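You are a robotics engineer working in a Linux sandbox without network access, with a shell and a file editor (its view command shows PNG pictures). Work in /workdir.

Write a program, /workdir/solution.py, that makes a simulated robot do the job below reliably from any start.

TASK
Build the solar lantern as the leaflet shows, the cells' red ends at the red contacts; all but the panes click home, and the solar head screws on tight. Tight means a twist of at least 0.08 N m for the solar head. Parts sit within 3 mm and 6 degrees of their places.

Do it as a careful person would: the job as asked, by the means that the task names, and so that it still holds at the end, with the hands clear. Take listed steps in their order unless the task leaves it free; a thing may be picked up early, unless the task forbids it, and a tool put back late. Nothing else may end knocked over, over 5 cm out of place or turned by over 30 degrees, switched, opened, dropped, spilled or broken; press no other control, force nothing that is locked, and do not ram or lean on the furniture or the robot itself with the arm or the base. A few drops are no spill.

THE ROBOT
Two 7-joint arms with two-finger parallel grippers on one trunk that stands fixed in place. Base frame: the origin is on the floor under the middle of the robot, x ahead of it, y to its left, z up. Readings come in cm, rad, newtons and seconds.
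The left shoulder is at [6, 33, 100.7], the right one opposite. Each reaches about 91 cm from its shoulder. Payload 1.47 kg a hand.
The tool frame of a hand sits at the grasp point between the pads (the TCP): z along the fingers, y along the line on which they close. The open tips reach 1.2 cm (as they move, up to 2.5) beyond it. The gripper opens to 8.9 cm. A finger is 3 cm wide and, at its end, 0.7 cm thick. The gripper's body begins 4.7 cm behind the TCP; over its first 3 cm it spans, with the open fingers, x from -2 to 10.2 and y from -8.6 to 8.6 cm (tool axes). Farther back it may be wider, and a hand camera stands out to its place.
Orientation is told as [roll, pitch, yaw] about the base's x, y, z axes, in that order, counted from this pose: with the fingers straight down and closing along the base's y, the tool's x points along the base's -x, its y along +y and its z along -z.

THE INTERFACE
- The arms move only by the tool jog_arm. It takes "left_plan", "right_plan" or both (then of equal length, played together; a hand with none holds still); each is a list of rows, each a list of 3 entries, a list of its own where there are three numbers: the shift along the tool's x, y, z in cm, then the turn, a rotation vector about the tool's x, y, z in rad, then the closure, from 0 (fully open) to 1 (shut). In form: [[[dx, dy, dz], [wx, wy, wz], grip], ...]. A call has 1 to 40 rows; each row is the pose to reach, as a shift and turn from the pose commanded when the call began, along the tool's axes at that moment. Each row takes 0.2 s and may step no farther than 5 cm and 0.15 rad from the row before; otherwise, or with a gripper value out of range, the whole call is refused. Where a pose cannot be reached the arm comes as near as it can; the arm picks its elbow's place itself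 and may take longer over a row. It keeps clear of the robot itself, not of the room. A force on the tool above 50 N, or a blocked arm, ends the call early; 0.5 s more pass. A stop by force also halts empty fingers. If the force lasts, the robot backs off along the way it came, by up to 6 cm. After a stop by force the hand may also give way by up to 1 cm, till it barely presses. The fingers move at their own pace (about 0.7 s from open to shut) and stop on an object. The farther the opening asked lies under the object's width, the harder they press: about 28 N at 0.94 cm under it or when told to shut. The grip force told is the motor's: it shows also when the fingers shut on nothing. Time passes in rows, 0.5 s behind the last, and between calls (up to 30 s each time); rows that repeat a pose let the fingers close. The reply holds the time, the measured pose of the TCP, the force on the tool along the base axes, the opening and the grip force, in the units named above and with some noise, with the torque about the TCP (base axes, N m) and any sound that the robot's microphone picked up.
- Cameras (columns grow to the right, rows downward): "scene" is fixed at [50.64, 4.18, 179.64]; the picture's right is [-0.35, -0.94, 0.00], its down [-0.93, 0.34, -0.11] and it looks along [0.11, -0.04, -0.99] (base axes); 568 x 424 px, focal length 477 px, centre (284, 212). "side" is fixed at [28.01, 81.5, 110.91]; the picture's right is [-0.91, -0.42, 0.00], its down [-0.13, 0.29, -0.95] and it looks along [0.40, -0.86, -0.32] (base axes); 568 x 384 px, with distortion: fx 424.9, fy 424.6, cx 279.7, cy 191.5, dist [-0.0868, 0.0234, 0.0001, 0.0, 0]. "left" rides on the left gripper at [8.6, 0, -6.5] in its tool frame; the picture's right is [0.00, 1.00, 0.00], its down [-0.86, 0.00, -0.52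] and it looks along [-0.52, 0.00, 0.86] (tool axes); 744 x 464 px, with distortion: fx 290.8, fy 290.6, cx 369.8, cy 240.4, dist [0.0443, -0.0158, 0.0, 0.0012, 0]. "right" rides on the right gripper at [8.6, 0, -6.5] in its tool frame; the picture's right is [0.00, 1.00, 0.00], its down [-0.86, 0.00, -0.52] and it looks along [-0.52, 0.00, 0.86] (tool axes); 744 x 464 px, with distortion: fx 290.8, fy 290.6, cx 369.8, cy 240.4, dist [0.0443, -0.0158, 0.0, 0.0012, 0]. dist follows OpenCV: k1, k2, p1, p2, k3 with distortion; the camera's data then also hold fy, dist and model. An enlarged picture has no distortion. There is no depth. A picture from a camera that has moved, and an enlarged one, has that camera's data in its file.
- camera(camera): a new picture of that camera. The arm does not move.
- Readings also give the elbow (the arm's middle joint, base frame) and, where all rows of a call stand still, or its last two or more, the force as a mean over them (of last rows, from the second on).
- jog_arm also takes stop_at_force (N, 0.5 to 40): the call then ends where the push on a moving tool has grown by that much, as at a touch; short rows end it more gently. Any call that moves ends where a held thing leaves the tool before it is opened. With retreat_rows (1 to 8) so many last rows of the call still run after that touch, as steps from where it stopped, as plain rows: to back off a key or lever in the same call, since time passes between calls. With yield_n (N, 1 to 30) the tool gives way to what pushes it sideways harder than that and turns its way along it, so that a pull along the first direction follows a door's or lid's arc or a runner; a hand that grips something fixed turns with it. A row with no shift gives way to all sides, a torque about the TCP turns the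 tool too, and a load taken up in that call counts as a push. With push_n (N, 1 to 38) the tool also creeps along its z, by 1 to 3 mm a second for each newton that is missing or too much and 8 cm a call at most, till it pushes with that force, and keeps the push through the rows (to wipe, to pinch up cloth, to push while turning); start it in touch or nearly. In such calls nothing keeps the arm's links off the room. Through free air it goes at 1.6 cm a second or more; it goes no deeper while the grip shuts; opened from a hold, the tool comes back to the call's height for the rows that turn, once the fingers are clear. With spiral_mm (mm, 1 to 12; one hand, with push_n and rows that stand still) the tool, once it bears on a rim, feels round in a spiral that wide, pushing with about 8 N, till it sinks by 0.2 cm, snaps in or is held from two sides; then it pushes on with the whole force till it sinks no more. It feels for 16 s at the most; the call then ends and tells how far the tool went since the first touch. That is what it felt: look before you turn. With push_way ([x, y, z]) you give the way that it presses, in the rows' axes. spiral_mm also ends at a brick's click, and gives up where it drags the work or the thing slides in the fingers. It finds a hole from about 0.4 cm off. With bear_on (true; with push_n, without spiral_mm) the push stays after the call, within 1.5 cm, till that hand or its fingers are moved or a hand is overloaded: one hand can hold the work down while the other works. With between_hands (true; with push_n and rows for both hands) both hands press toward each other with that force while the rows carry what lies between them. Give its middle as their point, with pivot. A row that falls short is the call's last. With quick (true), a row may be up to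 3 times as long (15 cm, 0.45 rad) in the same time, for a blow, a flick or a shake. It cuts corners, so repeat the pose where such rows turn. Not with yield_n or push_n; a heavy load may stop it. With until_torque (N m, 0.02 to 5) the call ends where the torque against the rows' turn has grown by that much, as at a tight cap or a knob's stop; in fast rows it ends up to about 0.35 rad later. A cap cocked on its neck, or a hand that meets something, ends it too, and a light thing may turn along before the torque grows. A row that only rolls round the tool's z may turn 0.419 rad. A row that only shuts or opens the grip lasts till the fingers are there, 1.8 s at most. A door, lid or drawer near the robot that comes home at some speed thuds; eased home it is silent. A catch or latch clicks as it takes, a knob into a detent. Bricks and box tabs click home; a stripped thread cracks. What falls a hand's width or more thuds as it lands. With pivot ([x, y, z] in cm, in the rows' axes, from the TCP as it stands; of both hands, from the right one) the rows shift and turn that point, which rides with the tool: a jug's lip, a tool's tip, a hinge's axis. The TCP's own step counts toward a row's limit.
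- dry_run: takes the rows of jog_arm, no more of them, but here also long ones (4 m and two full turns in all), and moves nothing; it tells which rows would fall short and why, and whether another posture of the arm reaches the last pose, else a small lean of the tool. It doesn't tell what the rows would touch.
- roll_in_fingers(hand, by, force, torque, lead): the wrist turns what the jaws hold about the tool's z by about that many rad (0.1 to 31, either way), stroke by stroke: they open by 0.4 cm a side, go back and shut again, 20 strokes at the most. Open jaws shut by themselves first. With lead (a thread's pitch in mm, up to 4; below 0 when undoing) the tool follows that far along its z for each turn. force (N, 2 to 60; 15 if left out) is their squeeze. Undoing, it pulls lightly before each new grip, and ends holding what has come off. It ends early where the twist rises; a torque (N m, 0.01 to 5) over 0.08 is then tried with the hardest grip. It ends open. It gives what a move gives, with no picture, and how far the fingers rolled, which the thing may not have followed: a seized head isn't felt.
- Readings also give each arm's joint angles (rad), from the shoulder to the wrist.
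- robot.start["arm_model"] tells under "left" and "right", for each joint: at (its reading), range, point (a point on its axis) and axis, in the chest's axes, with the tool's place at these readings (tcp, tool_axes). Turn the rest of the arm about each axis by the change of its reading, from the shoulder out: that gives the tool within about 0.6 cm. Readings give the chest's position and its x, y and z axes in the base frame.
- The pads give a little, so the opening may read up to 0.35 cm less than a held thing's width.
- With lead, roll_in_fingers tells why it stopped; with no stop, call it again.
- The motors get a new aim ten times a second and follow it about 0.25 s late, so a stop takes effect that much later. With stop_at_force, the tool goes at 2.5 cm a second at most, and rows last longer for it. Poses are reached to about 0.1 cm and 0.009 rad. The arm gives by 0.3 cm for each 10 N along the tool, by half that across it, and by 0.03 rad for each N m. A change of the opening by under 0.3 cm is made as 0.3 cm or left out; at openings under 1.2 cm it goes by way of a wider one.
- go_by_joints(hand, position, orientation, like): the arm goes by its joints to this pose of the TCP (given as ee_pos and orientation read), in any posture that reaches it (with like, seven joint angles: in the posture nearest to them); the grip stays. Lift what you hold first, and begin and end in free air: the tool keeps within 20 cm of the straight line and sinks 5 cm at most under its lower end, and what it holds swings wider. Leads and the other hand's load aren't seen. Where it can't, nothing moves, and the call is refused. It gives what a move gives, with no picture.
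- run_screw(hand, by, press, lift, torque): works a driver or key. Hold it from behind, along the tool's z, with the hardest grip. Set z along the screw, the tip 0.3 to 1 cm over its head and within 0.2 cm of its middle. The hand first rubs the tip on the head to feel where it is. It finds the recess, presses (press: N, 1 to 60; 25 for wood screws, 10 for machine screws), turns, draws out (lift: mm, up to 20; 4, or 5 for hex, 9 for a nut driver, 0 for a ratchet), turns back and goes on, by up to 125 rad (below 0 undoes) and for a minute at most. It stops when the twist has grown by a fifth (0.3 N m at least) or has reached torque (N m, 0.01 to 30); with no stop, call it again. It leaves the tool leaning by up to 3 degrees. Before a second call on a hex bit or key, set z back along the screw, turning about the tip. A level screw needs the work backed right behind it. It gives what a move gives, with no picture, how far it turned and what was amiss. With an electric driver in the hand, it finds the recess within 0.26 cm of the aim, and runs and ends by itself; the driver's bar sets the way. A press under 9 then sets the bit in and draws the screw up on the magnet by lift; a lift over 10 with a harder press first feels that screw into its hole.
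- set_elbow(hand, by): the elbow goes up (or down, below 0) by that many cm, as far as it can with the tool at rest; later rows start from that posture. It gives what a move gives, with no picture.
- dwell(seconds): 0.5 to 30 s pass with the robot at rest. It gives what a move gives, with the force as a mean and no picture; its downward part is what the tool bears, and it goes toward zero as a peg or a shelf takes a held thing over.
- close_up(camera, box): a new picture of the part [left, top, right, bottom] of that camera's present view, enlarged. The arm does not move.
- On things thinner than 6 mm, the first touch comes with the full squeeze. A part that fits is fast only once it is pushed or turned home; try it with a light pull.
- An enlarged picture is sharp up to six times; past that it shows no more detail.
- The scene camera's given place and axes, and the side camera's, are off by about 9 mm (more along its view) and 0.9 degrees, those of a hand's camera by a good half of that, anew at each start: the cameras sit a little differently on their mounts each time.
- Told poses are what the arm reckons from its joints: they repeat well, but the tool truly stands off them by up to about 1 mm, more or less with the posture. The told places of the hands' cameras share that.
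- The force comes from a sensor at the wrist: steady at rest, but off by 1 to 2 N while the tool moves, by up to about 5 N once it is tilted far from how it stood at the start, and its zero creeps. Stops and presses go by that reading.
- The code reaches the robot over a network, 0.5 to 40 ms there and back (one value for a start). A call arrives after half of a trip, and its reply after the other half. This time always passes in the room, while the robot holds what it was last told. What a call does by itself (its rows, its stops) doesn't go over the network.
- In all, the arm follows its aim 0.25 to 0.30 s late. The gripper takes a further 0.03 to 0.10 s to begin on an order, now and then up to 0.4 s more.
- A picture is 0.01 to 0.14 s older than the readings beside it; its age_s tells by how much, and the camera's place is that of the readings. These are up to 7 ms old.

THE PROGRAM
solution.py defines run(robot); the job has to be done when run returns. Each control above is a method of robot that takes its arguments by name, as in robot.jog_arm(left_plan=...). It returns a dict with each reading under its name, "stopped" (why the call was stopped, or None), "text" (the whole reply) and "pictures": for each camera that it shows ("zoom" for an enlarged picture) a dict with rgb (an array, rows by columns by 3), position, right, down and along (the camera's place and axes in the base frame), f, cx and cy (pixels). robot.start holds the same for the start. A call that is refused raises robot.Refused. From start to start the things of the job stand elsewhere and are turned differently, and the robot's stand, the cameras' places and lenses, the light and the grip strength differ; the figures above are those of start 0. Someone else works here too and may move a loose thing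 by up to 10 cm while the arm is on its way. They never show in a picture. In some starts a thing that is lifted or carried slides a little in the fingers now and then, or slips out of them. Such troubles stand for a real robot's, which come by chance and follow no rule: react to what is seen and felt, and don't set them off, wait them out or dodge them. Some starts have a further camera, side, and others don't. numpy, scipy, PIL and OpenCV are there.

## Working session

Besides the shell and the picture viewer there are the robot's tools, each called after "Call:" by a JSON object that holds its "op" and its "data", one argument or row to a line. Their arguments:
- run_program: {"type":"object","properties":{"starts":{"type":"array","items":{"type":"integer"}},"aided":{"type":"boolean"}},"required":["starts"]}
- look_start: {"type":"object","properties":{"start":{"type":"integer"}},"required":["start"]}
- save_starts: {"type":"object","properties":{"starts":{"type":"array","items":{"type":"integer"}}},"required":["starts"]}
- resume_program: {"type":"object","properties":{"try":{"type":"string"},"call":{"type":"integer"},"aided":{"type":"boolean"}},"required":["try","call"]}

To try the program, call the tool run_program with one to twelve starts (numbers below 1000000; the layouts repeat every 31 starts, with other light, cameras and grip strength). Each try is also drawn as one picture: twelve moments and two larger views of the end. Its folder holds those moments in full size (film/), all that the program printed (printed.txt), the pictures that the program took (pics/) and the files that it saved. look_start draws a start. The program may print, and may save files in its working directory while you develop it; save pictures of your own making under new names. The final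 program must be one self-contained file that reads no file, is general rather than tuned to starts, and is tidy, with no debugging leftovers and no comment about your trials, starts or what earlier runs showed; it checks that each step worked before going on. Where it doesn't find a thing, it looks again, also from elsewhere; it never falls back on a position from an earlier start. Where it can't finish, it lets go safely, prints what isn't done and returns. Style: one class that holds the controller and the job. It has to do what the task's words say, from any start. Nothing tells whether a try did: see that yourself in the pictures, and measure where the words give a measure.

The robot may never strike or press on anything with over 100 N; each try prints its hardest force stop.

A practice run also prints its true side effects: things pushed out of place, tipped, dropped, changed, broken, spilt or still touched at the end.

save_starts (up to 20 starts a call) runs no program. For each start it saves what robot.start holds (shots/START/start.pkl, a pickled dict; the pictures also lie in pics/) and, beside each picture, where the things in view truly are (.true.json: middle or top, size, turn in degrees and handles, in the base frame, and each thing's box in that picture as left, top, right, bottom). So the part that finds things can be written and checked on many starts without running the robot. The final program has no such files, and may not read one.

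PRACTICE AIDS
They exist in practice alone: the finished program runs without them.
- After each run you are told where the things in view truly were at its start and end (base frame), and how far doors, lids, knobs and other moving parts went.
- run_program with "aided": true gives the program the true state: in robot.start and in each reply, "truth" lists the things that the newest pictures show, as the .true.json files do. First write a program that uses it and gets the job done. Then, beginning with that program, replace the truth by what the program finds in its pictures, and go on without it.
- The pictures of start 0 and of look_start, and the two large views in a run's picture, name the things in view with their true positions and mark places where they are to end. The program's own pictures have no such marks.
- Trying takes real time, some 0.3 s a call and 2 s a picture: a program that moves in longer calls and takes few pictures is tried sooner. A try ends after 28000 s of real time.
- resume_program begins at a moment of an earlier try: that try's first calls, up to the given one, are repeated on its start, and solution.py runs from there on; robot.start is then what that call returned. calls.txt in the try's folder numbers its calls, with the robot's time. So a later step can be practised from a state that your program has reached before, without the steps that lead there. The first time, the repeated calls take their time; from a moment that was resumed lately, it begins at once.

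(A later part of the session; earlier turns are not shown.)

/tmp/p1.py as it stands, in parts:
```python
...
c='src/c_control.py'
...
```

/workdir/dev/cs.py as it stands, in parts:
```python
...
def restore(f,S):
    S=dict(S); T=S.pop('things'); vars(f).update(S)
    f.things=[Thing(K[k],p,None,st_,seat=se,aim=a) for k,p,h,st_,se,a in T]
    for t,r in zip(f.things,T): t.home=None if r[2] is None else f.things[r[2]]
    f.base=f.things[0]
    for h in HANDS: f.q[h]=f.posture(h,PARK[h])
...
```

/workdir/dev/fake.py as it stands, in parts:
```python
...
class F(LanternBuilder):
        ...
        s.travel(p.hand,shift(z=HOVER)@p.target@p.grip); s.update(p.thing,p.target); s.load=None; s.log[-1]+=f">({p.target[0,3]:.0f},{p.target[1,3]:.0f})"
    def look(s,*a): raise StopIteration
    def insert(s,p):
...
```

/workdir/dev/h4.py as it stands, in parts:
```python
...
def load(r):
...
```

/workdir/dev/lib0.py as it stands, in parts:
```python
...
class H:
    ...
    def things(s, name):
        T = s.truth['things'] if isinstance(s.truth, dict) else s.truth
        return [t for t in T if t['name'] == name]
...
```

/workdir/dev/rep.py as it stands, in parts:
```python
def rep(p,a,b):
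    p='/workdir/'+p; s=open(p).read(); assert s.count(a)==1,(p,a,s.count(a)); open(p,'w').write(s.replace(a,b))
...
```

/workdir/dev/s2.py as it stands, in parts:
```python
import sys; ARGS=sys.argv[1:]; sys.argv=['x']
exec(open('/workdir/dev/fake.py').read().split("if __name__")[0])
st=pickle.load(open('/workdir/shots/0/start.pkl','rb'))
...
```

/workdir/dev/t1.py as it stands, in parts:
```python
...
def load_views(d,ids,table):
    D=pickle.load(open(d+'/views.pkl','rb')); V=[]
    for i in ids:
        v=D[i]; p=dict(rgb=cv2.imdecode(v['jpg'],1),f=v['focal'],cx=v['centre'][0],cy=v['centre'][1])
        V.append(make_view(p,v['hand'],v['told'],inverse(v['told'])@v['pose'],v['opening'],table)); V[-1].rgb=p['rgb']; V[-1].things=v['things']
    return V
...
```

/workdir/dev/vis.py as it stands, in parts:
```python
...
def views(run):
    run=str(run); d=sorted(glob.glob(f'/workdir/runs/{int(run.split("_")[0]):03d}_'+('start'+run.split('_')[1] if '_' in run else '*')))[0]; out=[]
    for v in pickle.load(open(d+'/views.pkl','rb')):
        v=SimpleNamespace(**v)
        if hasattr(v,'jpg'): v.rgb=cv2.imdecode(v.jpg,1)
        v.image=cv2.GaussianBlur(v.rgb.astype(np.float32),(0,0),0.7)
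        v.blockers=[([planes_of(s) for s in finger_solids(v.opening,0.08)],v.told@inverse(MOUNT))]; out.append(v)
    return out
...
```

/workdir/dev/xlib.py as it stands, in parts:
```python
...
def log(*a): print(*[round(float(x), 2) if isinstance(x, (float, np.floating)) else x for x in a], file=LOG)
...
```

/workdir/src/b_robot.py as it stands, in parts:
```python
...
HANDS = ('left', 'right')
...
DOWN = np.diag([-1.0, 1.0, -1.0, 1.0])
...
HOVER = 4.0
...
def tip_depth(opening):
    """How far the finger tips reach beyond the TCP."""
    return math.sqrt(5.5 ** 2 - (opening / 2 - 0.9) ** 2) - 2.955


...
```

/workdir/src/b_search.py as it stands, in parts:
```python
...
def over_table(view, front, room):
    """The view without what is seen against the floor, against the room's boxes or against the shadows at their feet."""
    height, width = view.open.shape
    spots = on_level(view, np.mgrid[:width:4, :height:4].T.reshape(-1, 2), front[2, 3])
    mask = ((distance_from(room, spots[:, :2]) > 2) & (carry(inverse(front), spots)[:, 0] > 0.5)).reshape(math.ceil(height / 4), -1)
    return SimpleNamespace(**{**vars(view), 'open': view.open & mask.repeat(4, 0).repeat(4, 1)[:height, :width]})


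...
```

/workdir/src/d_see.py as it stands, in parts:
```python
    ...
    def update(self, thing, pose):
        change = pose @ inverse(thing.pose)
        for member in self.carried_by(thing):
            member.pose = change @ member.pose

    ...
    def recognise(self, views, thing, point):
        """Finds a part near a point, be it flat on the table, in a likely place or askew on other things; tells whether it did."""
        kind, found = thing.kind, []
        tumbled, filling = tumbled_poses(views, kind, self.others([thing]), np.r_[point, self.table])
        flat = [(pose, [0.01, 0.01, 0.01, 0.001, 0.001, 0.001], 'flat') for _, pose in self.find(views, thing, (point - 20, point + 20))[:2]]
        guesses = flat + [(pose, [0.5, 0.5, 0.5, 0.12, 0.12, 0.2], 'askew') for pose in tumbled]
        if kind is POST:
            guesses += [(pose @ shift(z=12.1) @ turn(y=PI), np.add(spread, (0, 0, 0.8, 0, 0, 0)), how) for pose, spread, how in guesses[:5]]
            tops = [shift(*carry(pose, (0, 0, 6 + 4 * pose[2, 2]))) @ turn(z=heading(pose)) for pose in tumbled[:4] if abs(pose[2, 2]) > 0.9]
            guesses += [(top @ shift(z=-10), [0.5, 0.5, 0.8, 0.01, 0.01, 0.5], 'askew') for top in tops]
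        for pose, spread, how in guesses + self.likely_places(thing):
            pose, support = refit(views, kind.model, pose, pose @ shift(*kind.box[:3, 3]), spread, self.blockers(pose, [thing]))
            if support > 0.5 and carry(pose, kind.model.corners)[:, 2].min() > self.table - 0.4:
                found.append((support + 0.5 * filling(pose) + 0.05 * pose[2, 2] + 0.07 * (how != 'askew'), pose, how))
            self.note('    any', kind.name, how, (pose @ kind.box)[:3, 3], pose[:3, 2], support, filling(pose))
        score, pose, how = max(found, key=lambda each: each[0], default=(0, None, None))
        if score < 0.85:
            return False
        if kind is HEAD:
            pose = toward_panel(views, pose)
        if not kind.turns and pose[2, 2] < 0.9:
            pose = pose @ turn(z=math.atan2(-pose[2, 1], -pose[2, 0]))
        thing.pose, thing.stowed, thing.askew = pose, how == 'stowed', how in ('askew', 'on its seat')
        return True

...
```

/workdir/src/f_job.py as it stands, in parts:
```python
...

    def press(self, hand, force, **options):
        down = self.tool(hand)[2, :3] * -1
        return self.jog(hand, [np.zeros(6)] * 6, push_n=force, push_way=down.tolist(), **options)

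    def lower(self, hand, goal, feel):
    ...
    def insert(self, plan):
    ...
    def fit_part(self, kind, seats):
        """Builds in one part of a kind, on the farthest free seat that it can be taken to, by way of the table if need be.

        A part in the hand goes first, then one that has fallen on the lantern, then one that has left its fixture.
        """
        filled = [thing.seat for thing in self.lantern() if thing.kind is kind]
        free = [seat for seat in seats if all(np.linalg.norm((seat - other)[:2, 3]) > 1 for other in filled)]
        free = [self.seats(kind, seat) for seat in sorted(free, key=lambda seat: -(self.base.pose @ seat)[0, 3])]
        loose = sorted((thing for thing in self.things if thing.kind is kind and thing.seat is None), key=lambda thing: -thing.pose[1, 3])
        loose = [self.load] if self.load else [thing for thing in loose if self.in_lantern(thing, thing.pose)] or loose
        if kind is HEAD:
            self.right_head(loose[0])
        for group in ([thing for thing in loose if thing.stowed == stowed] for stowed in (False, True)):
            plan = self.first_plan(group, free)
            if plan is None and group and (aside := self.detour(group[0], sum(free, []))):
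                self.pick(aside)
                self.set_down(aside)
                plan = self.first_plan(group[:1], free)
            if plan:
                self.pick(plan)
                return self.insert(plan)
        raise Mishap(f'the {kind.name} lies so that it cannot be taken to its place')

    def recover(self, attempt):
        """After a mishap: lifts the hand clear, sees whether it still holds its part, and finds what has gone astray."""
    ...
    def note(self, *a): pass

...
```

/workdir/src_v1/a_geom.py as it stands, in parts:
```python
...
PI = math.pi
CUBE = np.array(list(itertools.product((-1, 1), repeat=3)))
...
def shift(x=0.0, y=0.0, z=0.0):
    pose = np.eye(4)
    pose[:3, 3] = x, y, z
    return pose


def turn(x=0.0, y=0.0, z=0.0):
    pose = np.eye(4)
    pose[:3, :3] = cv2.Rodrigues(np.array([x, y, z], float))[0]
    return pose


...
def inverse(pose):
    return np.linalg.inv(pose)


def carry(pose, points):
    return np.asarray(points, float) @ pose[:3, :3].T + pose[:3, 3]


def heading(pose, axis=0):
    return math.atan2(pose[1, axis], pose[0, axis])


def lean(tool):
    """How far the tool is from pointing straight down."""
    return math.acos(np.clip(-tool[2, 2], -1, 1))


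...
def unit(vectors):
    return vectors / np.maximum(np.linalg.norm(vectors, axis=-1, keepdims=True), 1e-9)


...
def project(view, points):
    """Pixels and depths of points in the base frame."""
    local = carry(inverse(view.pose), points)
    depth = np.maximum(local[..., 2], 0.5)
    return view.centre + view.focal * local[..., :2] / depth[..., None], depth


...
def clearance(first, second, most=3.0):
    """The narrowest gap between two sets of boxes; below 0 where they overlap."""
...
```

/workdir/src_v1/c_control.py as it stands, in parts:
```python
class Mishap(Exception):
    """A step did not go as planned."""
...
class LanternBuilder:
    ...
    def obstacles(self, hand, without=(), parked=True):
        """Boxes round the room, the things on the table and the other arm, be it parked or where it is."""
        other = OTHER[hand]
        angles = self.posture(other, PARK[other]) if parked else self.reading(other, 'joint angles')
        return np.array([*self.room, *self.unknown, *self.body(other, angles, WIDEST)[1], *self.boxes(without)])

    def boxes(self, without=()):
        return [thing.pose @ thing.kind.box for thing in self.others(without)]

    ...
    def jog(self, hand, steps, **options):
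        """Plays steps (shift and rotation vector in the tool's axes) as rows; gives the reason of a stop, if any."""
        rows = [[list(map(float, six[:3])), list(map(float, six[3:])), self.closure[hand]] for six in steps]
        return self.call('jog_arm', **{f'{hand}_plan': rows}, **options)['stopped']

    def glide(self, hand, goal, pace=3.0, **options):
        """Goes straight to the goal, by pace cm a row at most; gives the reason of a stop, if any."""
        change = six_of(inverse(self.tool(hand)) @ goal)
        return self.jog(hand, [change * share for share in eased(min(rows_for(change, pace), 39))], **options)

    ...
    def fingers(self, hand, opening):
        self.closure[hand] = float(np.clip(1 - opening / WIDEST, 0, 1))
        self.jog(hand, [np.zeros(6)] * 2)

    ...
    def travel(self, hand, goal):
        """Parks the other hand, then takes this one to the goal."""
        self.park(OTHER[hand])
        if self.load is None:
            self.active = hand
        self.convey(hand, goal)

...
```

```bash
cd /workdir && for r in 31 32 33 38 39 41 47; do for d in runs/$(printf %03d $r)_start*; do if grep -q MISHAP $d/log.txt 2>/dev/null; then echo "== $r ${d##*start} $(tail -c 300 $d/printed.txt | tr '\n' ' ' | cut -c1-90)"; awk '/^PICK/{p=$2" "$3; n=0} /^    [0-9]/{n++; last=$0} /MISHAP/{sub(/MISHAP [0-9.]* /,""); split(last,a,"F"); print "  ["p"] +"n substr($0,1,70), substr(a[1],5,60)}' $d/log.txt | head -3; fi; done; done 2>&1 | cut -c1-190
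```

```text
== 31 111 The lantern is built. 
  [battery cover] +12  stopped in row 7 (left hand): the force on the tool changed by as mu 53 148s jog_ l [68.06 37.   79.41] 
  [battery cover] +4  stopped in row 6 (left hand): the force on the tool changed by as mu 60 157s jog_ l [67.99 36.97 79.41] 
  [candle right] +16  the candle is not where it was 201 402s jog_ r [57.23  7.25 81.6 ] 
== 31 114 The lantern is built. 
  [candle right] +8  there is no clear way for the arm 161 343s jog_ r [68.5   6.8  81.52] 
== 31 116 Stopped: the solar head is not to be seen. Not built in: solar head. 
  [pane right] +25  the pane does not go in 345 724s jog_ r [ 58.22  -8.51 100.69] 
  [solar head] +10  stopped (left hand): the held thing left the tool; the commanded pos 438 949s go_b l [60.5   1.76 97.08] 
  [solar head] +27  the solar head is not to be seen 466 990s go_b r [ 60.01  -9.   106.83] 
== 31 125 The lantern is built. 
  [solar head] +4  the solar head is not where it was 379 808s jog_ l [58.95 37.32 80.56] 
  [solar head] +5  the fingers met something over the solar head 394 836s jog_ l [76.57 57.64 78.36] 
  [solar head] +8  the solar head is not between the pads 414 872s jog_ l [76.86 57.8  77.  ] 
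== 31 126 The lantern is built. 
  [pane right] +8  stopped in row 4 (right hand): the held thing left the tool; the com 251 484s jog_ r [ 68.76 -31.2   88.27] 
== 32 130 The lantern is built. 
  [post right] +1  there is no clear way for the arm 152 303s jog_ r [ 42.09 -31.97 105.  ] 
  [post right] +1  there is no clear way for the arm 154 309s jog_ r [ 42.02 -32.03 104.98] 
== 32 132 Stopped: there is no clear way for the arm. Not built in: candle, post, post, post, post, 
  [candle right] +8  there is no clear way for the arm 129 284s jog_ r [57.08 12.28 81.11] 
  [candle right] +0  there is no clear way for the arm 130 291s jog_ r [57.03 12.29 84.13] 
  [candle right] +0  there is no clear way for the arm 132 298s jog_ r [56.99 12.34 87.08] 
== 32 134 The lantern is built. 
  [pane right] +8  stopped in row 4 (right hand): the held thing left the tool; the com 241 467s jog_ r [ 62.47 -23.78  88.17] 
== 32 137 The lantern is built. 
  [roof left] +3  the roof is not where it was 345 707s go_b l [72.84 14.91 84.44] 
== 33 141 The lantern is built. 
  [candle left] +15  the candle is not where it was 160 303s jog_ l [65.24 17.59 81.31] 
== 33 144 Stopped: the base is not to be seen. Not built in: cell, cell, battery cover, candle, post
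  [base left] +11  the base has left the hand 65 151s jog_ l [53.3  -4.03 82.51] 
  [base left] +48  the base is not to be seen 128 291s go_b l [ 66.24  10.23 100.76] 
  [base left] +84  the base is not to be seen 191 430s go_b l [ 66.01   9.89 100.81] 
== 33 151 The lantern is built. 
  [candle left] +8  the candle is not between the pads 128 256s jog_ l [ 66.22 -12.61  77.1 ] 
== 33 152 The lantern is built. 
  [pane right] +9  stopped in row 4 (right hand): the held thing left the tool; the com 269 527s jog_ r [ 60.02 -25.78  88.24] 
== 33 155 The lantern is built. 
  [pane right] +9  stopped in row 4 (right hand): the held thing left the tool; the com 291 538s jog_ r [ 69.23 -26.94  88.21] 
== 38 167 The lantern is built. 
  [candle right] +8  the candle is not between the pads 126 268s jog_ r [55.73  5.24 77.08] 
  [roof left] +8  stopped in row 4 (left hand): the held thing left the tool; the comm 339 689s jog_ l [61.46 20.03 92.  ] 
== 38 168 The lantern is built. 
  [solar head] +4  the solar head is not where it was 377 712s jog_ l [51.33 29.7  80.46] 
== 38 169 The lantern is built. 
  [solar head] +4  the solar head is not where it was 374 726s jog_ l [53.97 30.19 80.6 ] 
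== 38 171 Stopped: the post lies so that it cannot be taken to its place. Not built in: post, pane, 
  [post right] +10  stopped (right hand): the held thing left the tool; the commanded po 227 395s go_b r [54.47 -9.64 93.34] 
  [post right] +13  the post lies so that it cannot be taken to its place 296 588s jog_ r [54.34 -9.39 90.85] 
  [post right] +14  the post lies so that it cannot be taken to its place 298 596s jog_ r [54.38 -9.4  93.81] 
== 38 173 The lantern is built. 
  [roof left] +11  the base is not where it was 368 712s jog_ l [59.11 -4.83 95.85] 
  [roof left] +2  the base is not where it was 386 746s go_b l [59.1  -4.72 95.88] 
  [roof left] +2  the base is not where it was 402 776s go_b l [59.18 -4.73 95.82] 
== 38 178 The lantern is built. 
  [post right] +9  stopped (right hand): the held thing left the tool; the commanded po 183 340s go_b r [ 61.45 -12.69  93.62] 
== 39 186 The lantern is built. 
  [roof left] +9  stopped in row 4 (left hand): the held thing left the tool; the comm 367 745s jog_ l [70.18 29.51 98.03] 
== 39 188 The lantern is built. 
  [battery cover] +4  the battery cover is not where it was 43 122s jog_ l [55.88 -5.37 81.03] 
== 39 189 The lantern is built. 
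  [battery cover] +8  stopped in row 4 (right hand): the held thing left the tool; the com 137 263s jog_ r [54.29  4.68 81.21] 
  [battery cover] +3  the battery cover is not where it was 150 294s jog_ l [54.31  4.41 81.03] 
== 39 193 The lantern is built. 
  [pane right] +9  stopped in row 4 (right hand): the held thing left the tool; the com 280 521s jog_ r [ 66.81 -25.14  88.32] 
== 39 194 The lantern is built. 
  [pane right] +9  stopped in row 4 (right hand): the held thing left the tool; the com 254 490s jog_ r [ 58.36 -24.98  88.25] 
  [pane right] +12  stopped in row 2 (right hand): the force on the tool changed by as m 320 648s jog_ r [ 54.39  -1.54 100.24] 
== 39 195 Stopped: the pane does not go in. Not built in: pane, roof, solar head. 
  [pane right] +32  the pane does not go in 356 736s jog_ r [54.04  4.81 96.77] 
  [pane right] +23  the pane does not go in 403 853s jog_ r [53.61  5.04 96.83] 
  [pane right] +1  stopped in row 20 (right hand): the held thing left the tool; the co 418 891s jog_ r [53.55  5.03 96.85] 
== 39 204 The lantern is built. 
  [battery cover] +11  stopped in row 3 (left hand): the held thing left the tool; the comm 47 129s jog_ l [66.97 38.99 81.38] 
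  [base right] +4  the base is not where it was 60 156s jog_ r [72.05  1.52 82.69] 
  [base right] +8  stopped in row 3 (right hand): the held thing left the tool; the com 78 185s jog_ r [67.82 -1.3  86.08] 
== 41 200 The lantern is built. 
  [base right] +5  the base is not where it was 64 149s jog_ r [73.16 -8.78 82.64] 
== 41 205 The lantern is built. 
  [pane right] +9  stopped in row 4 (right hand): the held thing left the tool; the com 334 615s jog_ r [ 63.65 -29.34  88.35] 
  [roof left] +7  stopped in row 4 (left hand): the held thing left the tool; the comm 372 697s jog_ l [67.82 23.79 84.57] 
== 41 208 The lantern is built. 
  [pane right] +9  stopped in row 4 (right hand): the held thing left the tool; the com 300 562s jog_ r [ 56.44 -19.56  88.15] 
== 47 212 Stopped: the pane lies so that it cannot be taken to its place. Not built in: pane, pane, 
  [base right] +8  stopped in row 4 (right hand): the held thing left the tool; the com 67 154s jog_ r [68.79 -4.39 82.47] 
  [pane right] +10  stopped in row 11 (right hand): the held thing left the tool; the co 285 529s jog_ r [ 63.23 -13.16 104.21] 
  [pane right] +14  the pane lies so that it cannot be taken to its place 292 542s go_b r [ 68.07 -11.36 100.68] 
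== 47 224 The lantern is built. 
  [battery cover] +10  stopped in row 4 (left hand): the held thing left the tool; the comm 126 252s jog_ l [52.33 27.09 85.17] 
  [battery cover] +8  stopped in row 3 (left hand): the held thing left the tool; the comm 144 284s jog_ l [50.39 29.52 84.58] 
  [pane right] +9  stopped in row 4 (right hand): the held thing left the tool; the com 341 662s jog_ r [ 66.65 -29.33  88.22] 
== 47 227 The lantern is built. 
  [candle left] +4  the candle is not where it was 123 253s jog_ l [44.46 -9.35 80.85] 
```

```bash
cd /workdir && V=6 python3 dev/cs.py 48_3:0 48_9:0 48_6:10 2>&1 | cut -c1-200; python3 - <<'E'
import pickle,cv2,numpy as np
ims=[]
for r,k in (('048_start3',0),('048_start9',0),('048_start6',10)):
    d='/workdir/runs/'+r; c=pickle.load(open(d+'/cases.pkl','rb'))[k]; D=pickle.load(open(d+'/views.pkl','rb'))
    row=[cv2.imdecode(D[i]['jpg'],1)[...,::-1] for i in c['ids']]
    row=[np.clip(255*(im/255.)**.7,0,255).astype(np.uint8)[0:380,140:600] for im in row]
    ims.append(np.hstack((row+[row[0]*0]*3)[:3]))
cv2.imwrite('/workdir/view/m.png',np.vstack(ims))
E
```

```text
48_3 0 post False [57.39 -7.54 80.03] [0. 0. 1.]  [([52.4, -7.9, 78.4], 90), ([60.5, -12.6, 82.1], 0)] 7s
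      askew [50.49 -5.67 81.35] [-0.3   0.54 -0.79] 0.45 0.48
      askew [50.44 -5.72 81.81] [-0.24  0.52 -0.82] 0.38 0.49
      askew [50.56 -6.25 81.73] [-0.29  0.52 -0.8 ] 0.36 0.5
      askew [50.49 -6.11 82.03] [-0.31  0.48 -0.82] 0.35 0.5
      askew [51.33 -6.24 81.22] [-0.46  0.52 -0.72] 0.4 0.43
      askew [50.31 -5.7  80.89] [-0.25  0.48 -0.84] 0.35 0.45
48_9 0 post False [ 55.67 -14.42  79.99] [-0.01  0.02  1.  ]  [([60.2, -21.7, 77.2], 90), ([58.6, -4.4, 82.1], 0)] 7s
      askew [ 60.14 -21.54  77.07] [-1.   -0.01 -0.08] 0.47 0.71
      askew [ 60.26 -21.77  77.07] [-1.    0.04  0.02] 0.54 0.61
      askew [ 60.27 -21.39  77.4 ] [-1.    0.04  0.03] 0.45 0.7
      askew [ 60.43 -21.48  77.19] [-1.    0.01  0.01] 0.43 0.68
      askew [ 60.22 -21.47  77.03] [-1.    0.05 -0.05] 0.44 0.66
      askew [ 60.24 -21.5   77.22] [-1.    0.02 -0.02] 0.41 0.7
48_6 10 pane False [ 57.79 -10.41  82.73] [0.   0.01 1.  ]  [([58.6, -11.5, 79.0], 15), ([61.6, -4.9, 82.7], 0)] 8s
      askew [56.34 -0.01 83.96] [ 0.99  0.1  -0.  ] 0.45 0.59
      askew [56.24 -0.07 83.49] [0.99 0.1  0.05] 0.46 0.54
      askew [56.36 -0.03 85.4 ] [ 0.99  0.1  -0.01] 0.44 0.5
      askew [56.06  0.39 78.79] [-0.99 -0.1   0.07] 0.41 0.51
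      askew [55.52  0.34 77.71] [-0.95 -0.22  0.22] 0.46 0.43
      askew [56.43  1.04 78.19] [ 0.99  0.09 -0.12] 0.42 0.4
```

View /workdir/view/m.png

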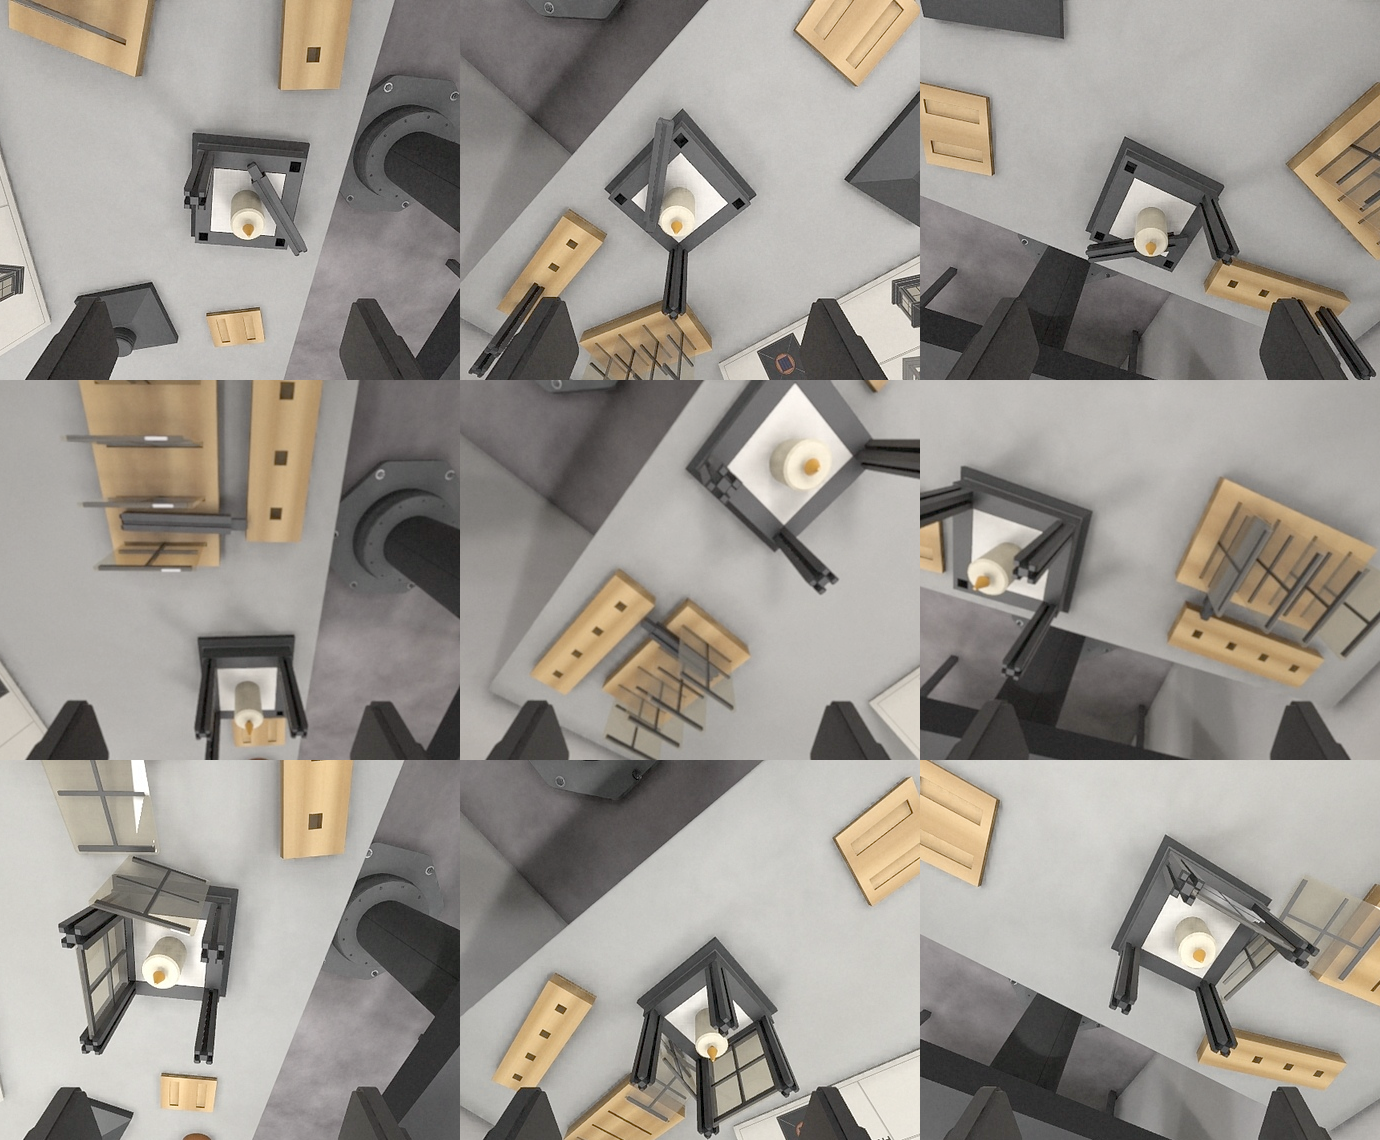

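```bash
cd /workdir && cp -r src src_v2 && cat >> src/e_plan.py <<'E'

    def clearing(self, thing):
        """The hand, its pose on a part and the way along which its shut tips best draw that part into the open; None if there is none."""
        box, yaw = thing.pose @ thing.kind.box, heading(thing.pose, 2)
        others, around = np.array(self.room + self.boxes([thing])), {hand: self.obstacles(hand, [thing]) for hand in HANDS}
        top = max((box[:3, 3] + side * half for half in box[:3, :3].T for side in (1, -1)), key=lambda face: unit(face - box[:3, 3])[2])

        def gain(way):
            gaps = [clearance(shift(*way * share) @ box[None], others) for share in np.linspace(0, 1, 17)]
            inland = carry(inverse(self.front) @ shift(*way) @ box, CUBE)[:, 0].min()
            return gaps[-1] - gaps[0] - 0.05 * np.linalg.norm(way) if min(gaps) > min(gaps[0], 0) - 0.3 and inland > 0.5 else 0

        def strain(hand, tool, way):
            return sum(self.strain(hand, shift(*way * share) @ tool, HOVER, 0, around[hand]) for share in np.linspace(0, 1, 1 + 6 * way.any()))

        ways = [turn(z=yaw + k * PI / 4)[:3, 0] * length for k in range(0, 8, 1 if thing.kind.turns else 4) for length in (4, 8, 12, 16)]
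        tools = [shift(*top) @ turn(z=yaw + k * PI / 4) @ DOWN @ turn(y=tilt) @ shift(1.6 * np.sign(tilt), 0, -tip_depth(0))
                 for k in range(8) for tilt in (0, 0.3, -0.3, 0.6, -0.6)]
        starts = [start for start in itertools.product(HANDS, tools) if strain(*start, np.zeros(3)) < math.inf]
        for way in sorted((way for way in ways if starts and gain(way) > 0), key=gain, reverse=True):
            hand, tool = min(starts, key=lambda start: strain(*start, way))
            if strain(hand, tool, way) < math.inf:
                return hand, tool, way
        return None
E
python3 - <<'E'
import sys; sys.path.insert(0,'dev')
from rep import *
rep('src/f_job.py','''    def press(self, hand, force, **options):
        down = self.tool(hand)[2, :3] * -1
        return self.jog(hand, [np.zeros(6)] * 6, push_n=force, push_way=down.tolist(), **options)
''','''    def downward(self, hand, force):
        """The options of a move that keeps up this force straight down."""
        return {'push_n': force, 'push_way': (-self.tool(hand)[2, :3]).tolist()}

    def press(self, hand, force, **options):
        return self.jog(hand, [np.zeros(6)] * 6, **self.downward(hand, force), **options)

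    def drag(self, thing):
        """Draws a part that cannot be gripped into the open, if there is a way; it has to be found again afterwards."""
        if found := self.clearing(thing):
            hand, tool, way = found
            self.note('DRAG', thing.kind.name, hand, tool[:3, 3], lean(tool), way)
            self.fingers(hand, 0)
            self.travel(hand, shift(z=HOVER) @ tool)
            self.lost = thing
            if self.glide(hand, shift(z=-0.8) @ tool, 0.2, stop_at_force=3):
                self.glide(hand, shift(*way) @ self.tool(hand), 0.4, **self.downward(hand, 4))
                self.update(thing, shift(*way) @ thing.pose)
''')
rep('src/f_job.py','''                return self.insert(plan)
        raise Mishap(f'the {kind.name} lies so''','''                return self.insert(plan)
        if not self.load:
            self.drag(min(loose, key=lambda thing: thing.stowed))
        raise Mishap(f'the {kind.name} lies so''')
E
cat > dev/s6.py <<'E'
import sys; A=sys.argv[1:]; sys.argv=['x']
exec(open('/workdir/dev/cs.py').read().split("def overlay")[0])
for a in A:
    r,k=a.split(':'); d=glob.glob(f'/workdir/runs/{int(r.split("_")[0]):03d}_start{r.split("_")[1]}')[0]; c=pickle.load(open(d+'/cases.pkl','rb'))[int(k)]
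    f=F(st); restore(f,c['state']); t=f.things[c['thing']]
    V=[over_table(v,f.front,f.room) for v in load_views(d,c['ids'],f.table)]
    ok=f.recognise(V,t,c['point']); t0=time.time(); p=f.clearing(t)
    print(a,ok,(t.pose@t.kind.box)[:3,3],t.pose[:3,2],p and (p[0],p[1][:3,3],round(lean(p[1]),2),p[2]),f'{time.time()-t0:.0f}s',flush=True)
E
python3 dev/s6.py 48_0:0 48_18:0 48_18:1 48_26:0 & python3 dev/s6.py 48_9:1 47_212:0 48_12:2 48_6:1; wait; cat dev/res.py
```

```text
48_0:0 True [55.34  7.51 75.66] [ 0.99  0.14 -0.  ] ('left', array([55.34,  7.51, 79.83]), 0.0, array([15.84,  2.26,  0.  ])) 3s
48_9:1 True [ 60.29 -21.45  77.17] [ 1.   -0.05  0.01] ('right', array([ 60.28, -21.55,  80.43]), 0.0, array([15.98, -0.73,  0.  ])) 0s
48_18:0 True [ 60.09 -14.98  76.96] [0.32 0.87 0.38] None 0s
47_212:0 True [ 58.91 -15.19  75.8 ] [ 0.37 -0.88 -0.28] ('right', array([ 58.91, -15.24,  78.44]), 0.0, array([-7.37, -3.11,  0.  ])) 1s
48_12:2 True [ 51.57 -26.44  76.64] [-0.18  0.98  0.05] ('right', array([ 51.57, -26.45,  79.28]), 0.0, array([13.21, -9.03,  0.  ])) 1s
48_18:1 True [ 60.25 -14.08  76.05] [-0.33 -0.93 -0.19] ('left', array([ 60.25, -14.29,  79.77]), 0.6, array([ 1.71, -3.61,  0.  ])) 1s
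48_6:1 True [ 64.59 -17.81  75.49] [ 0.18 -0.93  0.31] None 0s
48_26:0 True [ 56.52 -38.32  77.13] [ 1.    0.02 -0.01] None 0s
def go_on(s, upto=None):
    for kind, seats in STEPS:
        for _ in range(len(seats) - sum(t.kind is kind for t in s.lantern())): s.persist(s.fit_part, kind, seats)
        if kind is upto: break
    s.withdraw(); print('done')
```

```bash
cd /workdir && cat > dev/s7.py <<'E'
import sys; A=sys.argv[1:]; sys.argv=['x']
exec(open('/workdir/dev/cs.py').read().split("def overlay")[0])
ims=[]
for a in A:
    r,k=a.split(':'); d=glob.glob(f'/workdir/runs/{int(r.split("_")[0]):03d}_start{r.split("_")[1]}')[0]; c=pickle.load(open(d+'/cases.pkl','rb'))[int(k)]
    f=F(st); restore(f,c['state']); t=f.things[c['thing']]
    V=[over_table(v,f.front,f.room) for v in load_views(d,c['ids'],f.table)]
    ok=f.recognise(V,t,c['point']); box=t.pose@t.kind.box; yaw=heading(t.pose,2)
    others=np.array(f.room+f.boxes([t]))
    print(a,[(o.kind.name,round(c_,2)) for o in f.others([t]) if (c_:=clearance(box[None],o.pose[None]@o.kind.box))<2])
    for k in range(8):
        w=turn(z=yaw+k*PI/4)[:3,0]; print(w[:2],np.array([clearance(shift(*w*s)@box[None],others) for s in range(0,17,1)]).round(1))
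    for v in V:
        im=np.clip(255*(v.rgb[...,::-1]/255.)**.7,0,255).astype(np.uint8); c_=np.clip(project(v,box[:3,3])[0],115,np.array(im.shape[1::-1])-115).astype(int); ims.append(cv2.resize(im[c_[1]-115:c_[1]+115,c_[0]-115:c_[0]+115],None,fx=2,fy=2))
cv2.imwrite('/workdir/view/m.png',np.vstack([np.hstack((ims+[ims[0]*0]*3)[k:k+3]) for k in range(0,len(ims),3)]))
E
python3 dev/s7.py 48_18:0 48_26:0
```

```text
48_18:0 [('base', 0.05), ('pane rack', 1.49), ('post holder', -0.29), ('post', 0.08), ('battery cover', 0.48)]
[0.35 0.94] [-0.3 -0.4 -1.1 -1.3 -1.5 -1.8 -2.2 -2.6 -3.  -3.4 -3.7 -3.8 -3.8 -3.5 -3.2 -2.8 -2.4]
[-0.41  0.91] [-0.3 -0.4 -1.1 -1.4 -1.8 -2.2 -2.5 -2.8 -2.9 -3.3 -3.7 -3.7 -3.4 -3.1 -2.8 -2.5 -2.2]
[-0.94  0.35] [-0.3 -0.9 -0.7 -0.6 -0.9 -1.1 -1.2 -1.  -1.1 -0.8 -0.1  0.6  1.3  2.   2.9  3.   3. ]
[-0.91 -0.41] [-0.3 -1.2 -2.1 -2.2 -2.4 -2.4 -2.4 -1.7 -1.  -0.2  0.5  1.2  2.   2.7  3.   3.   3. ]
[-0.35 -0.94] [-0.3 -0.7 -1.2 -1.6 -2.1 -2.4 -2.4 -2.4 -2.4 -2.4 -2.4 -2.4 -2.4 -2.4 -2.1 -1.8 -1.5]
[ 0.41 -0.91] [-0.3  0.   0.2 -0.4 -0.6 -0.8 -1.  -1.3 -2.  -1.7 -1.7 -2.  -2.8 -2.3 -2.5 -2.8 -3.5]
[ 0.94 -0.35] [-0.3 -0.6 -0.5 -1.5 -2.2 -2.7 -2.7 -2.7 -2.9 -3.1 -2.8 -2.7 -2.7 -2.7 -2.7 -2.6 -1.7]
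[0.91 0.41] [-0.3 -0.8 -1.8 -1.3 -1.4 -1.9 -1.6 -1.3 -1.  -0.7 -0.5 -0.2  0.1  0.4  0.7  1.   1.6]Traceback (most recent call last):
  File "/workdir/dev/s7.py", line 7, in <module>
    V=[over_table(v,f.front,f.room) for v in load_views(d,c['ids'],f.table)]
                                             ~~~~~~~~~~^^^^^^^^^^^^^^^^^^^^
  File "<string>", line 8, in load_views
  File "all", line 546, in make_view
  File "all", line 447, in finger_solids
TypeError: 'numpy.ndarray' object is not callable
```

View /workdir/view/m.png

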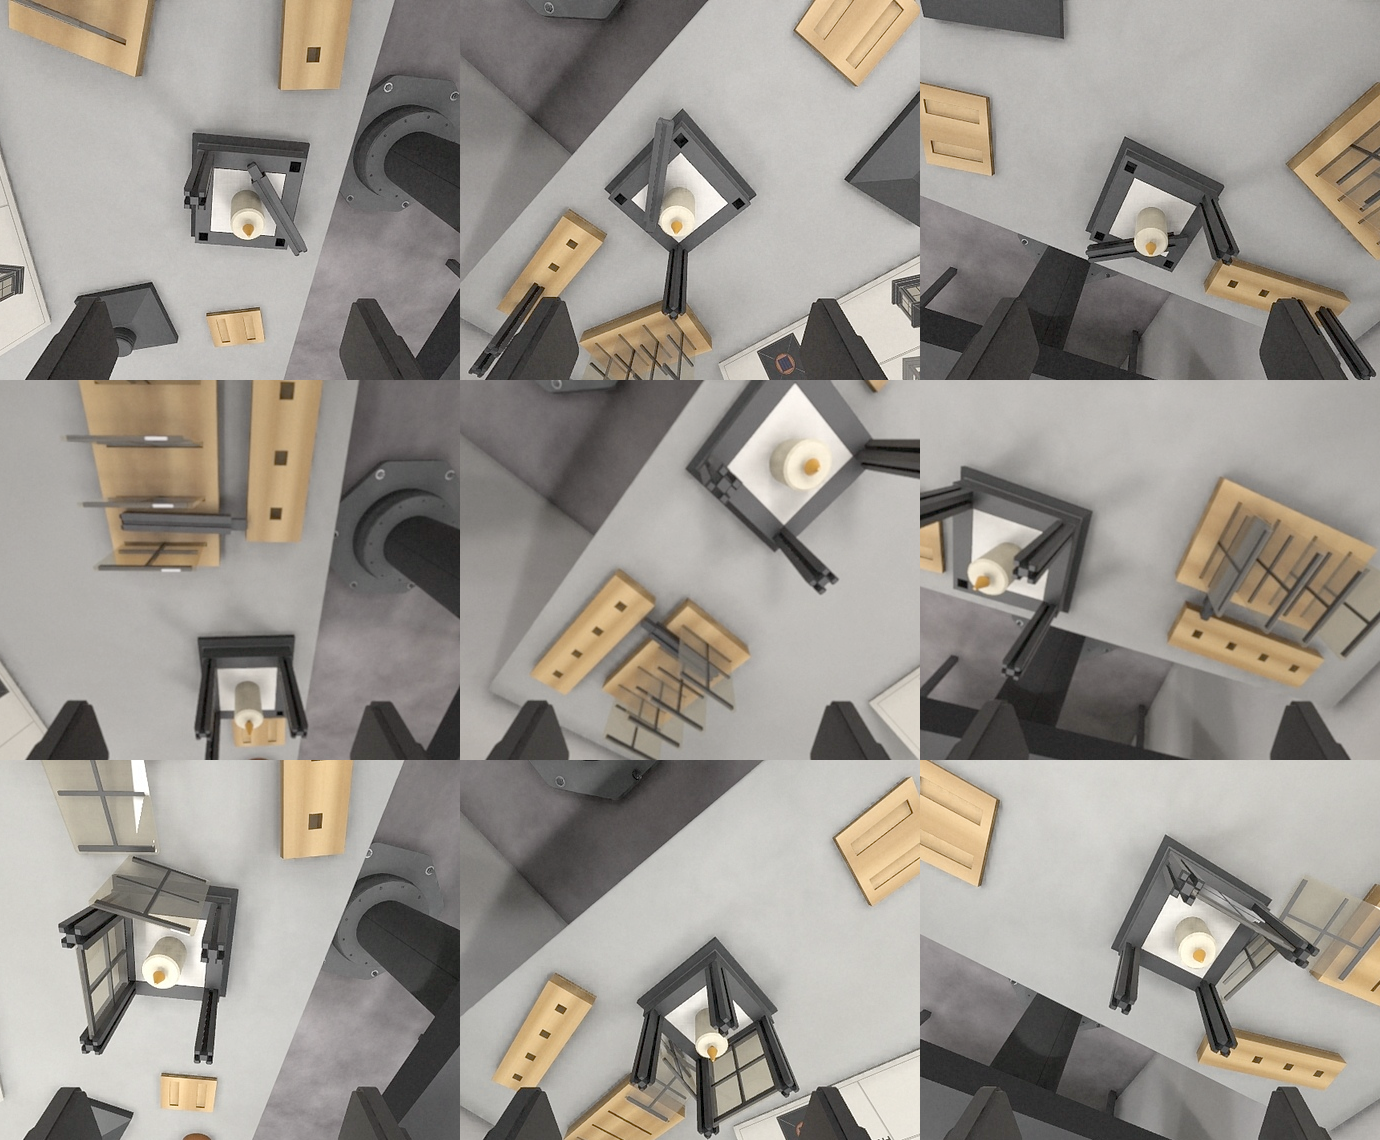

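```bash
cd /workdir && sed -i 's/; box=t.pose@t.kind.box/; bx=t.pose@t.kind.box/; s/clearance(box\[None\]/clearance(bx[None]/; s/@box\[None\]/@bx[None]/; s/project(v,box\[:3,3\])/project(v,bx[:3,3])/' dev/s7.py && python3 dev/s7.py 48_18:0 48_26:0 | tail -9
```

```text
48_26:0 [('pane rack', -0.3), ('pane', 0.03), ('post holder', 0.54)]
[1.   0.02] [-0.3 -0.3 -0.3 -0.3 -0.3 -0.3 -0.3 -0.3 -0.3 -0.3 -0.3 -0.2 -0.2 -0.2 -0.2 -0.2  0.7]
[0.69 0.72] [-0.3 -0.3 -0.3 -0.3 -0.6 -0.9 -0.3 -0.3 -0.3 -0.3 -0.4 -1.  -0.3 -0.3 -0.3 -0.3 -0.3]
[-0.02  1.  ] [-0.3 -0.3 -0.3 -0.8 -0.4 -0.3 -0.3 -0.4 -0.8 -0.3 -0.3 -0.3 -1.  -0.3 -0.3 -0.2  0.8]
[-0.72  0.69] [-0.3 -0.3 -0.3 -0.3 -0.6 -0.8 -0.3 -0.3 -0.3 -0.3 -0.3 -0.2  0.1  0.1  0.1  0.   0. ]
[-1.   -0.02] [-0.3 -0.3 -0.3 -0.3 -0.3 -0.3 -0.3 -0.3  0.1  0.1  0.1  0.1  0.1  0.   0.   0.   0. ]
[-0.69 -0.72] [-0.3 -0.7 -0.8 -0.3 -0.3 -0.2 -0.1  0.1  0.1  0.1  0.1  0.1  0.2  0.4  1.1  1.8  2.5]
[ 0.02 -1.  ] [-0.3 -1.  -0.3 -0.3 -0.2  0.6  1.2  1.3  1.4  1.6  1.7  2.2  3.   2.5  1.5  0.5 -0.5]
[ 0.72 -0.69] [-0.3 -0.7 -0.8 -0.3 -0.3 -0.2 -0.1  0.6  1.3  2.   2.8  3.   3.   3.   3.   3.   3. ]
```

View /workdir/view/m.png

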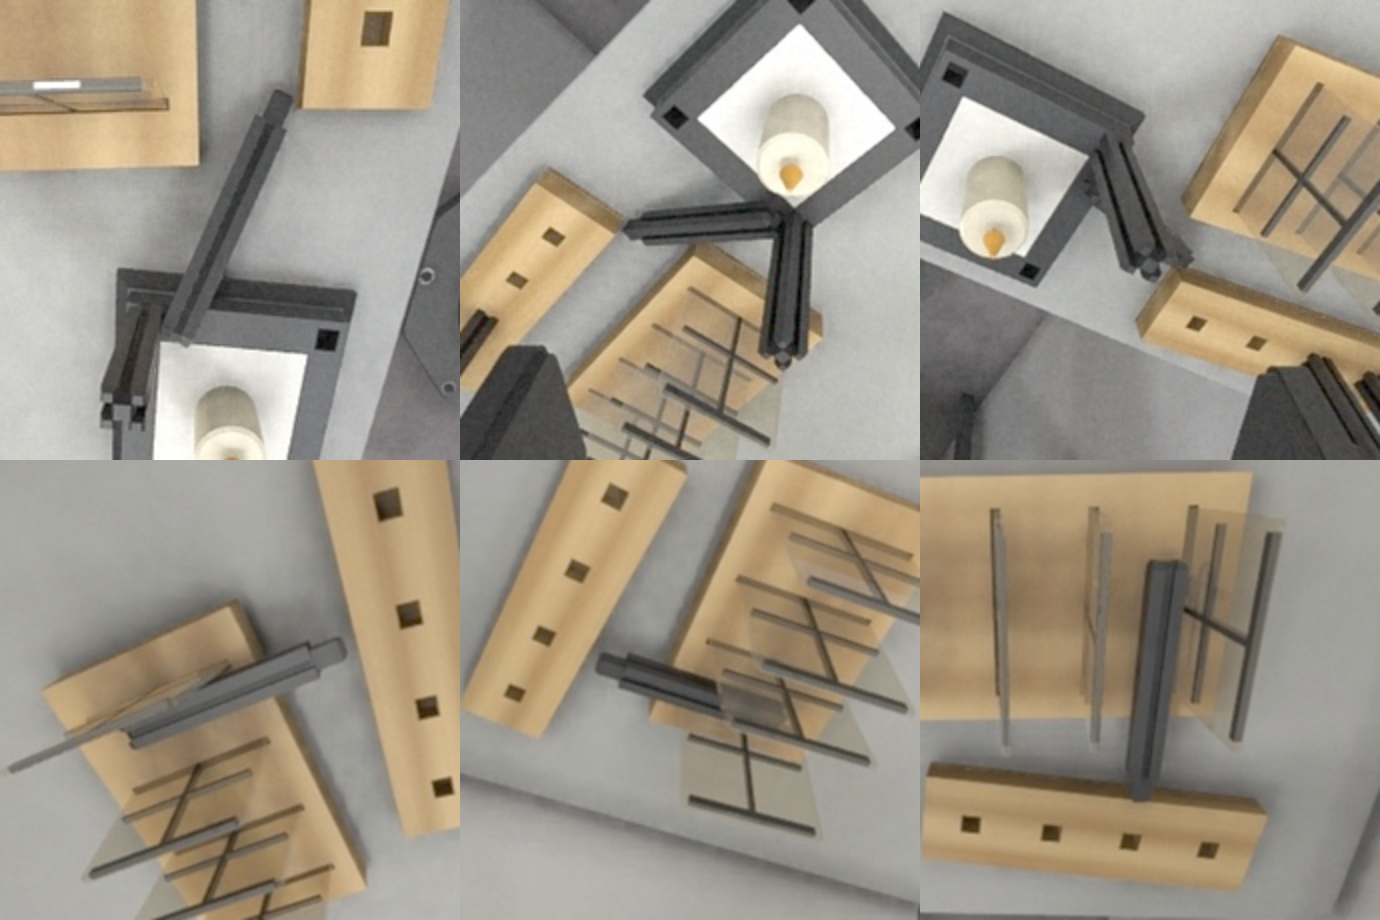

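```bash
cd /workdir && python3 - <<'E'
import sys; sys.path.insert(0,'dev')
from rep import *
rep('src/d_see.py','''        if not kind.turns and pose[2, 2] < 0.9:
            pose = pose @ turn(z=math.atan2(-pose[2, 1], -pose[2, 0]))
''','''        if pose[2, 2] < 0.9:
            count, up = kind.turns or 360, sum(rest[2, :3] for rest in kind.rests)
            pose = max((pose @ turn(z=2 * PI * k / count) for k in range(count)), key=lambda alike: alike[2, :3] @ up)
''')
s=open('src/e_plan.py').read(); i=s.index('    def clearing')
s=s[:i]+'''    def clearing(self, thing):
        """The hand, its pose on a part and the way along which its shut tips best draw that part into the open; None if there is none."""
        bulk, yaw = thing.pose @ thing.kind.box, heading(thing.pose, 2)
        others, around = np.array(self.room + self.boxes([thing])), {hand: self.obstacles(hand, [thing]) for hand in HANDS}
        top = bulk[:3, 3] + max([*bulk[:3, :3].T, *-bulk[:3, :3].T], key=lambda half: unit(half)[2])

        def gain(way):
            gaps = [clearance(shift(*way * share) @ bulk[None], others) for share in np.linspace(0, 1, 17)]
            inland = carry(inverse(self.front) @ shift(*way) @ bulk, CUBE)[:, 0].min()
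            return gaps[-1] - gaps[0] - 0.05 * np.linalg.norm(way) if min(gaps) > min(gaps[0], 0) - 0.3 and inland > 0.5 else 0

        def strain(hand, tool, way):
            return sum(self.strain(hand, shift(*way * share) @ tool, HOVER, 0, around[hand]) for share in np.linspace(0, 1, 1 + 6 * way.any()))

        ways = [turn(z=yaw + k * PI / 4)[:3, 0] * length for k in range(0, 8, 1 if thing.kind.turns else 4) for length in (4, 8, 12, 16)]
        tools = [shift(*top) @ turn(z=yaw + k * PI / 4) @ DOWN @ turn(y=side * tilt) @ shift(side * aside, 0, -tip_depth(0))
                 for k in range(8) for side in (1, -1) for tilt, aside in ((0, 0), (0.05, 1.2), (0.3, 1.6), (0.6, 1.6))]
        starts = [start for start in itertools.product(HANDS, tools) if strain(*start, np.zeros(3)) < math.inf]
        for way in sorted((way for way in ways if starts and gain(way) > 0), key=gain, reverse=True):
            hand, tool = min(starts, key=lambda start: strain(*start, way))
            if strain(hand, tool, way) < math.inf:
                return hand, tool, way
        return None
'''
open('src/e_plan.py','w').write(s)
E
python3 - <<'E'
s=open('/workdir/dev/fake.py').read()
if 'def drag' not in s:
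    s=s.replace("    def look(s,*a)","    def drag(s,t):\n        p=s.clearing(t); s.log.append(f'DRAG {p and (p[0],p[2])}')\n    def look(s,*a)")
    open('/workdir/dev/fake.py','w').write(s)
E
(P=1 timeout 280 python3 dev/cs.py 48_0:0 48_18:0,1 48_26:0 2>&1 | cut -c1-250) & (P=1 timeout 280 python3 dev/cs.py 48_9:1 47_212:0 48_12:2 48_6:1 48_6:3,4,5,6 2>&1 | cut -c1-250); wait; python3 dev/s6.py 48_26:0
```

```text
48_0 0 candle True [55.34  7.51 75.66] [ 0.99  0.14 -0.  ]  [([55.4, 7.5, 75.7], 90)] 6s
     NOPLAN ["DRAG ('left', array([15.84,  2.26,  0.  ]))"] t cannot be taken to its place 13s
48_18 0 post True [ 60.09 -14.98  76.96] [0.32 0.87 0.38] askew [([63.7, -9.6, 82.1], 0), ([60.2, -14.5, 76.7], 68)] 13s
     NOPLAN ['DRAG None'] t cannot be taken to its place 6s
48_18 1 post True [ 60.25 -14.08  76.05] [-0.33 -0.93 -0.19] askew [([60.2, -14.5, 76.7], 68), ([63.7, -9.6, 82.1], 0)] 12s
     NOPLAN ["DRAG ('left', array([ 1.71, -3.61,  0.  ]))"] t cannot be taken to its place 6s
48_26 0 post True [ 56.52 -38.32  77.13] [ 1.    0.02 -0.01] askew [([56.5, -38.3, 77.2], 90), ([62.4, -8.6, 82.1], 0)] 8s
     plan ['postR0.1/0.0[35.7]>(42,-18)', 'postR0.8/0.8[8.5]'] 2s
48_9 1 post True [ 60.29 -21.45  77.17] [ 1.   -0.05  0.01] askew [([60.2, -21.7, 77.2], 90), ([49.4, -4.6, 82.1], 0)] 10s
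     plan ['postR0.2/0.1[45.9]>(66,8)', 'postL0.8/0.8[11.3]'] 2s
47_212 0 pane True [ 58.91 -15.19  75.8 ] [ 0.37 -0.88 -0.28] askew [] 10s
     plan ['paneR0.3/1.6[21.9]'] 1s
48_12 2 pane True [ 51.57 -26.44  76.64] [-0.18  0.98  0.05] askew [([51.6, -26.4, 76.8], 88), ([54.8, -23.0, 76.5], 90)] 10s
     plan ['paneR0.0/1.5[20.9]'] 1s
48_6 1 pane True [ 64.59 -17.81  75.49] [ 0.18 -0.93  0.31] askew [([64.6, -17.8, 75.7], 108), ([67.1, -27.2, 79.6], 2)] 10s
     NOPLAN ['DRAG None'] t cannot be taken to its place 1s
48_6 3 pane False [ 57.79 -10.41  82.73] [0.   0.01 1.  ]  [([58.6, -11.5, 79.0], 15), ([61.6, -4.9, 82.7], 0)] 10s
48_6 4 pane False [ 57.79 -10.41  82.73] [0.   0.01 1.  ]  [([58.6, -11.5, 79.0], 15), ([61.6, -4.9, 82.7], 0)] 10s
48_6 5 pane True [ 58.6  -11.39  80.7 ] [0.01 0.41 0.91] askew [([58.6, -11.5, 79.0], 15), ([61.6, -4.9, 82.7], 0)] 8s
     NOPLAN ["DRAG ('right', array([ 2.72, -2.93,  0.  ]))"] t cannot be taken to its place 2s
48_6 6 pane False [ 57.79 -10.41  82.73] [0.   0.01 1.  ]  [([58.6, -11.5, 79.0], 15), ([61.6, -4.9, 82.7], 0)] 7s
48_26:0 True [ 56.52 -38.32  77.13] [ 1.    0.02 -0.01] ('right', array([ 56.51, -37.29,  80.46]), 0.05, array([16. ,  0.3,  0. ])) 0s
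```

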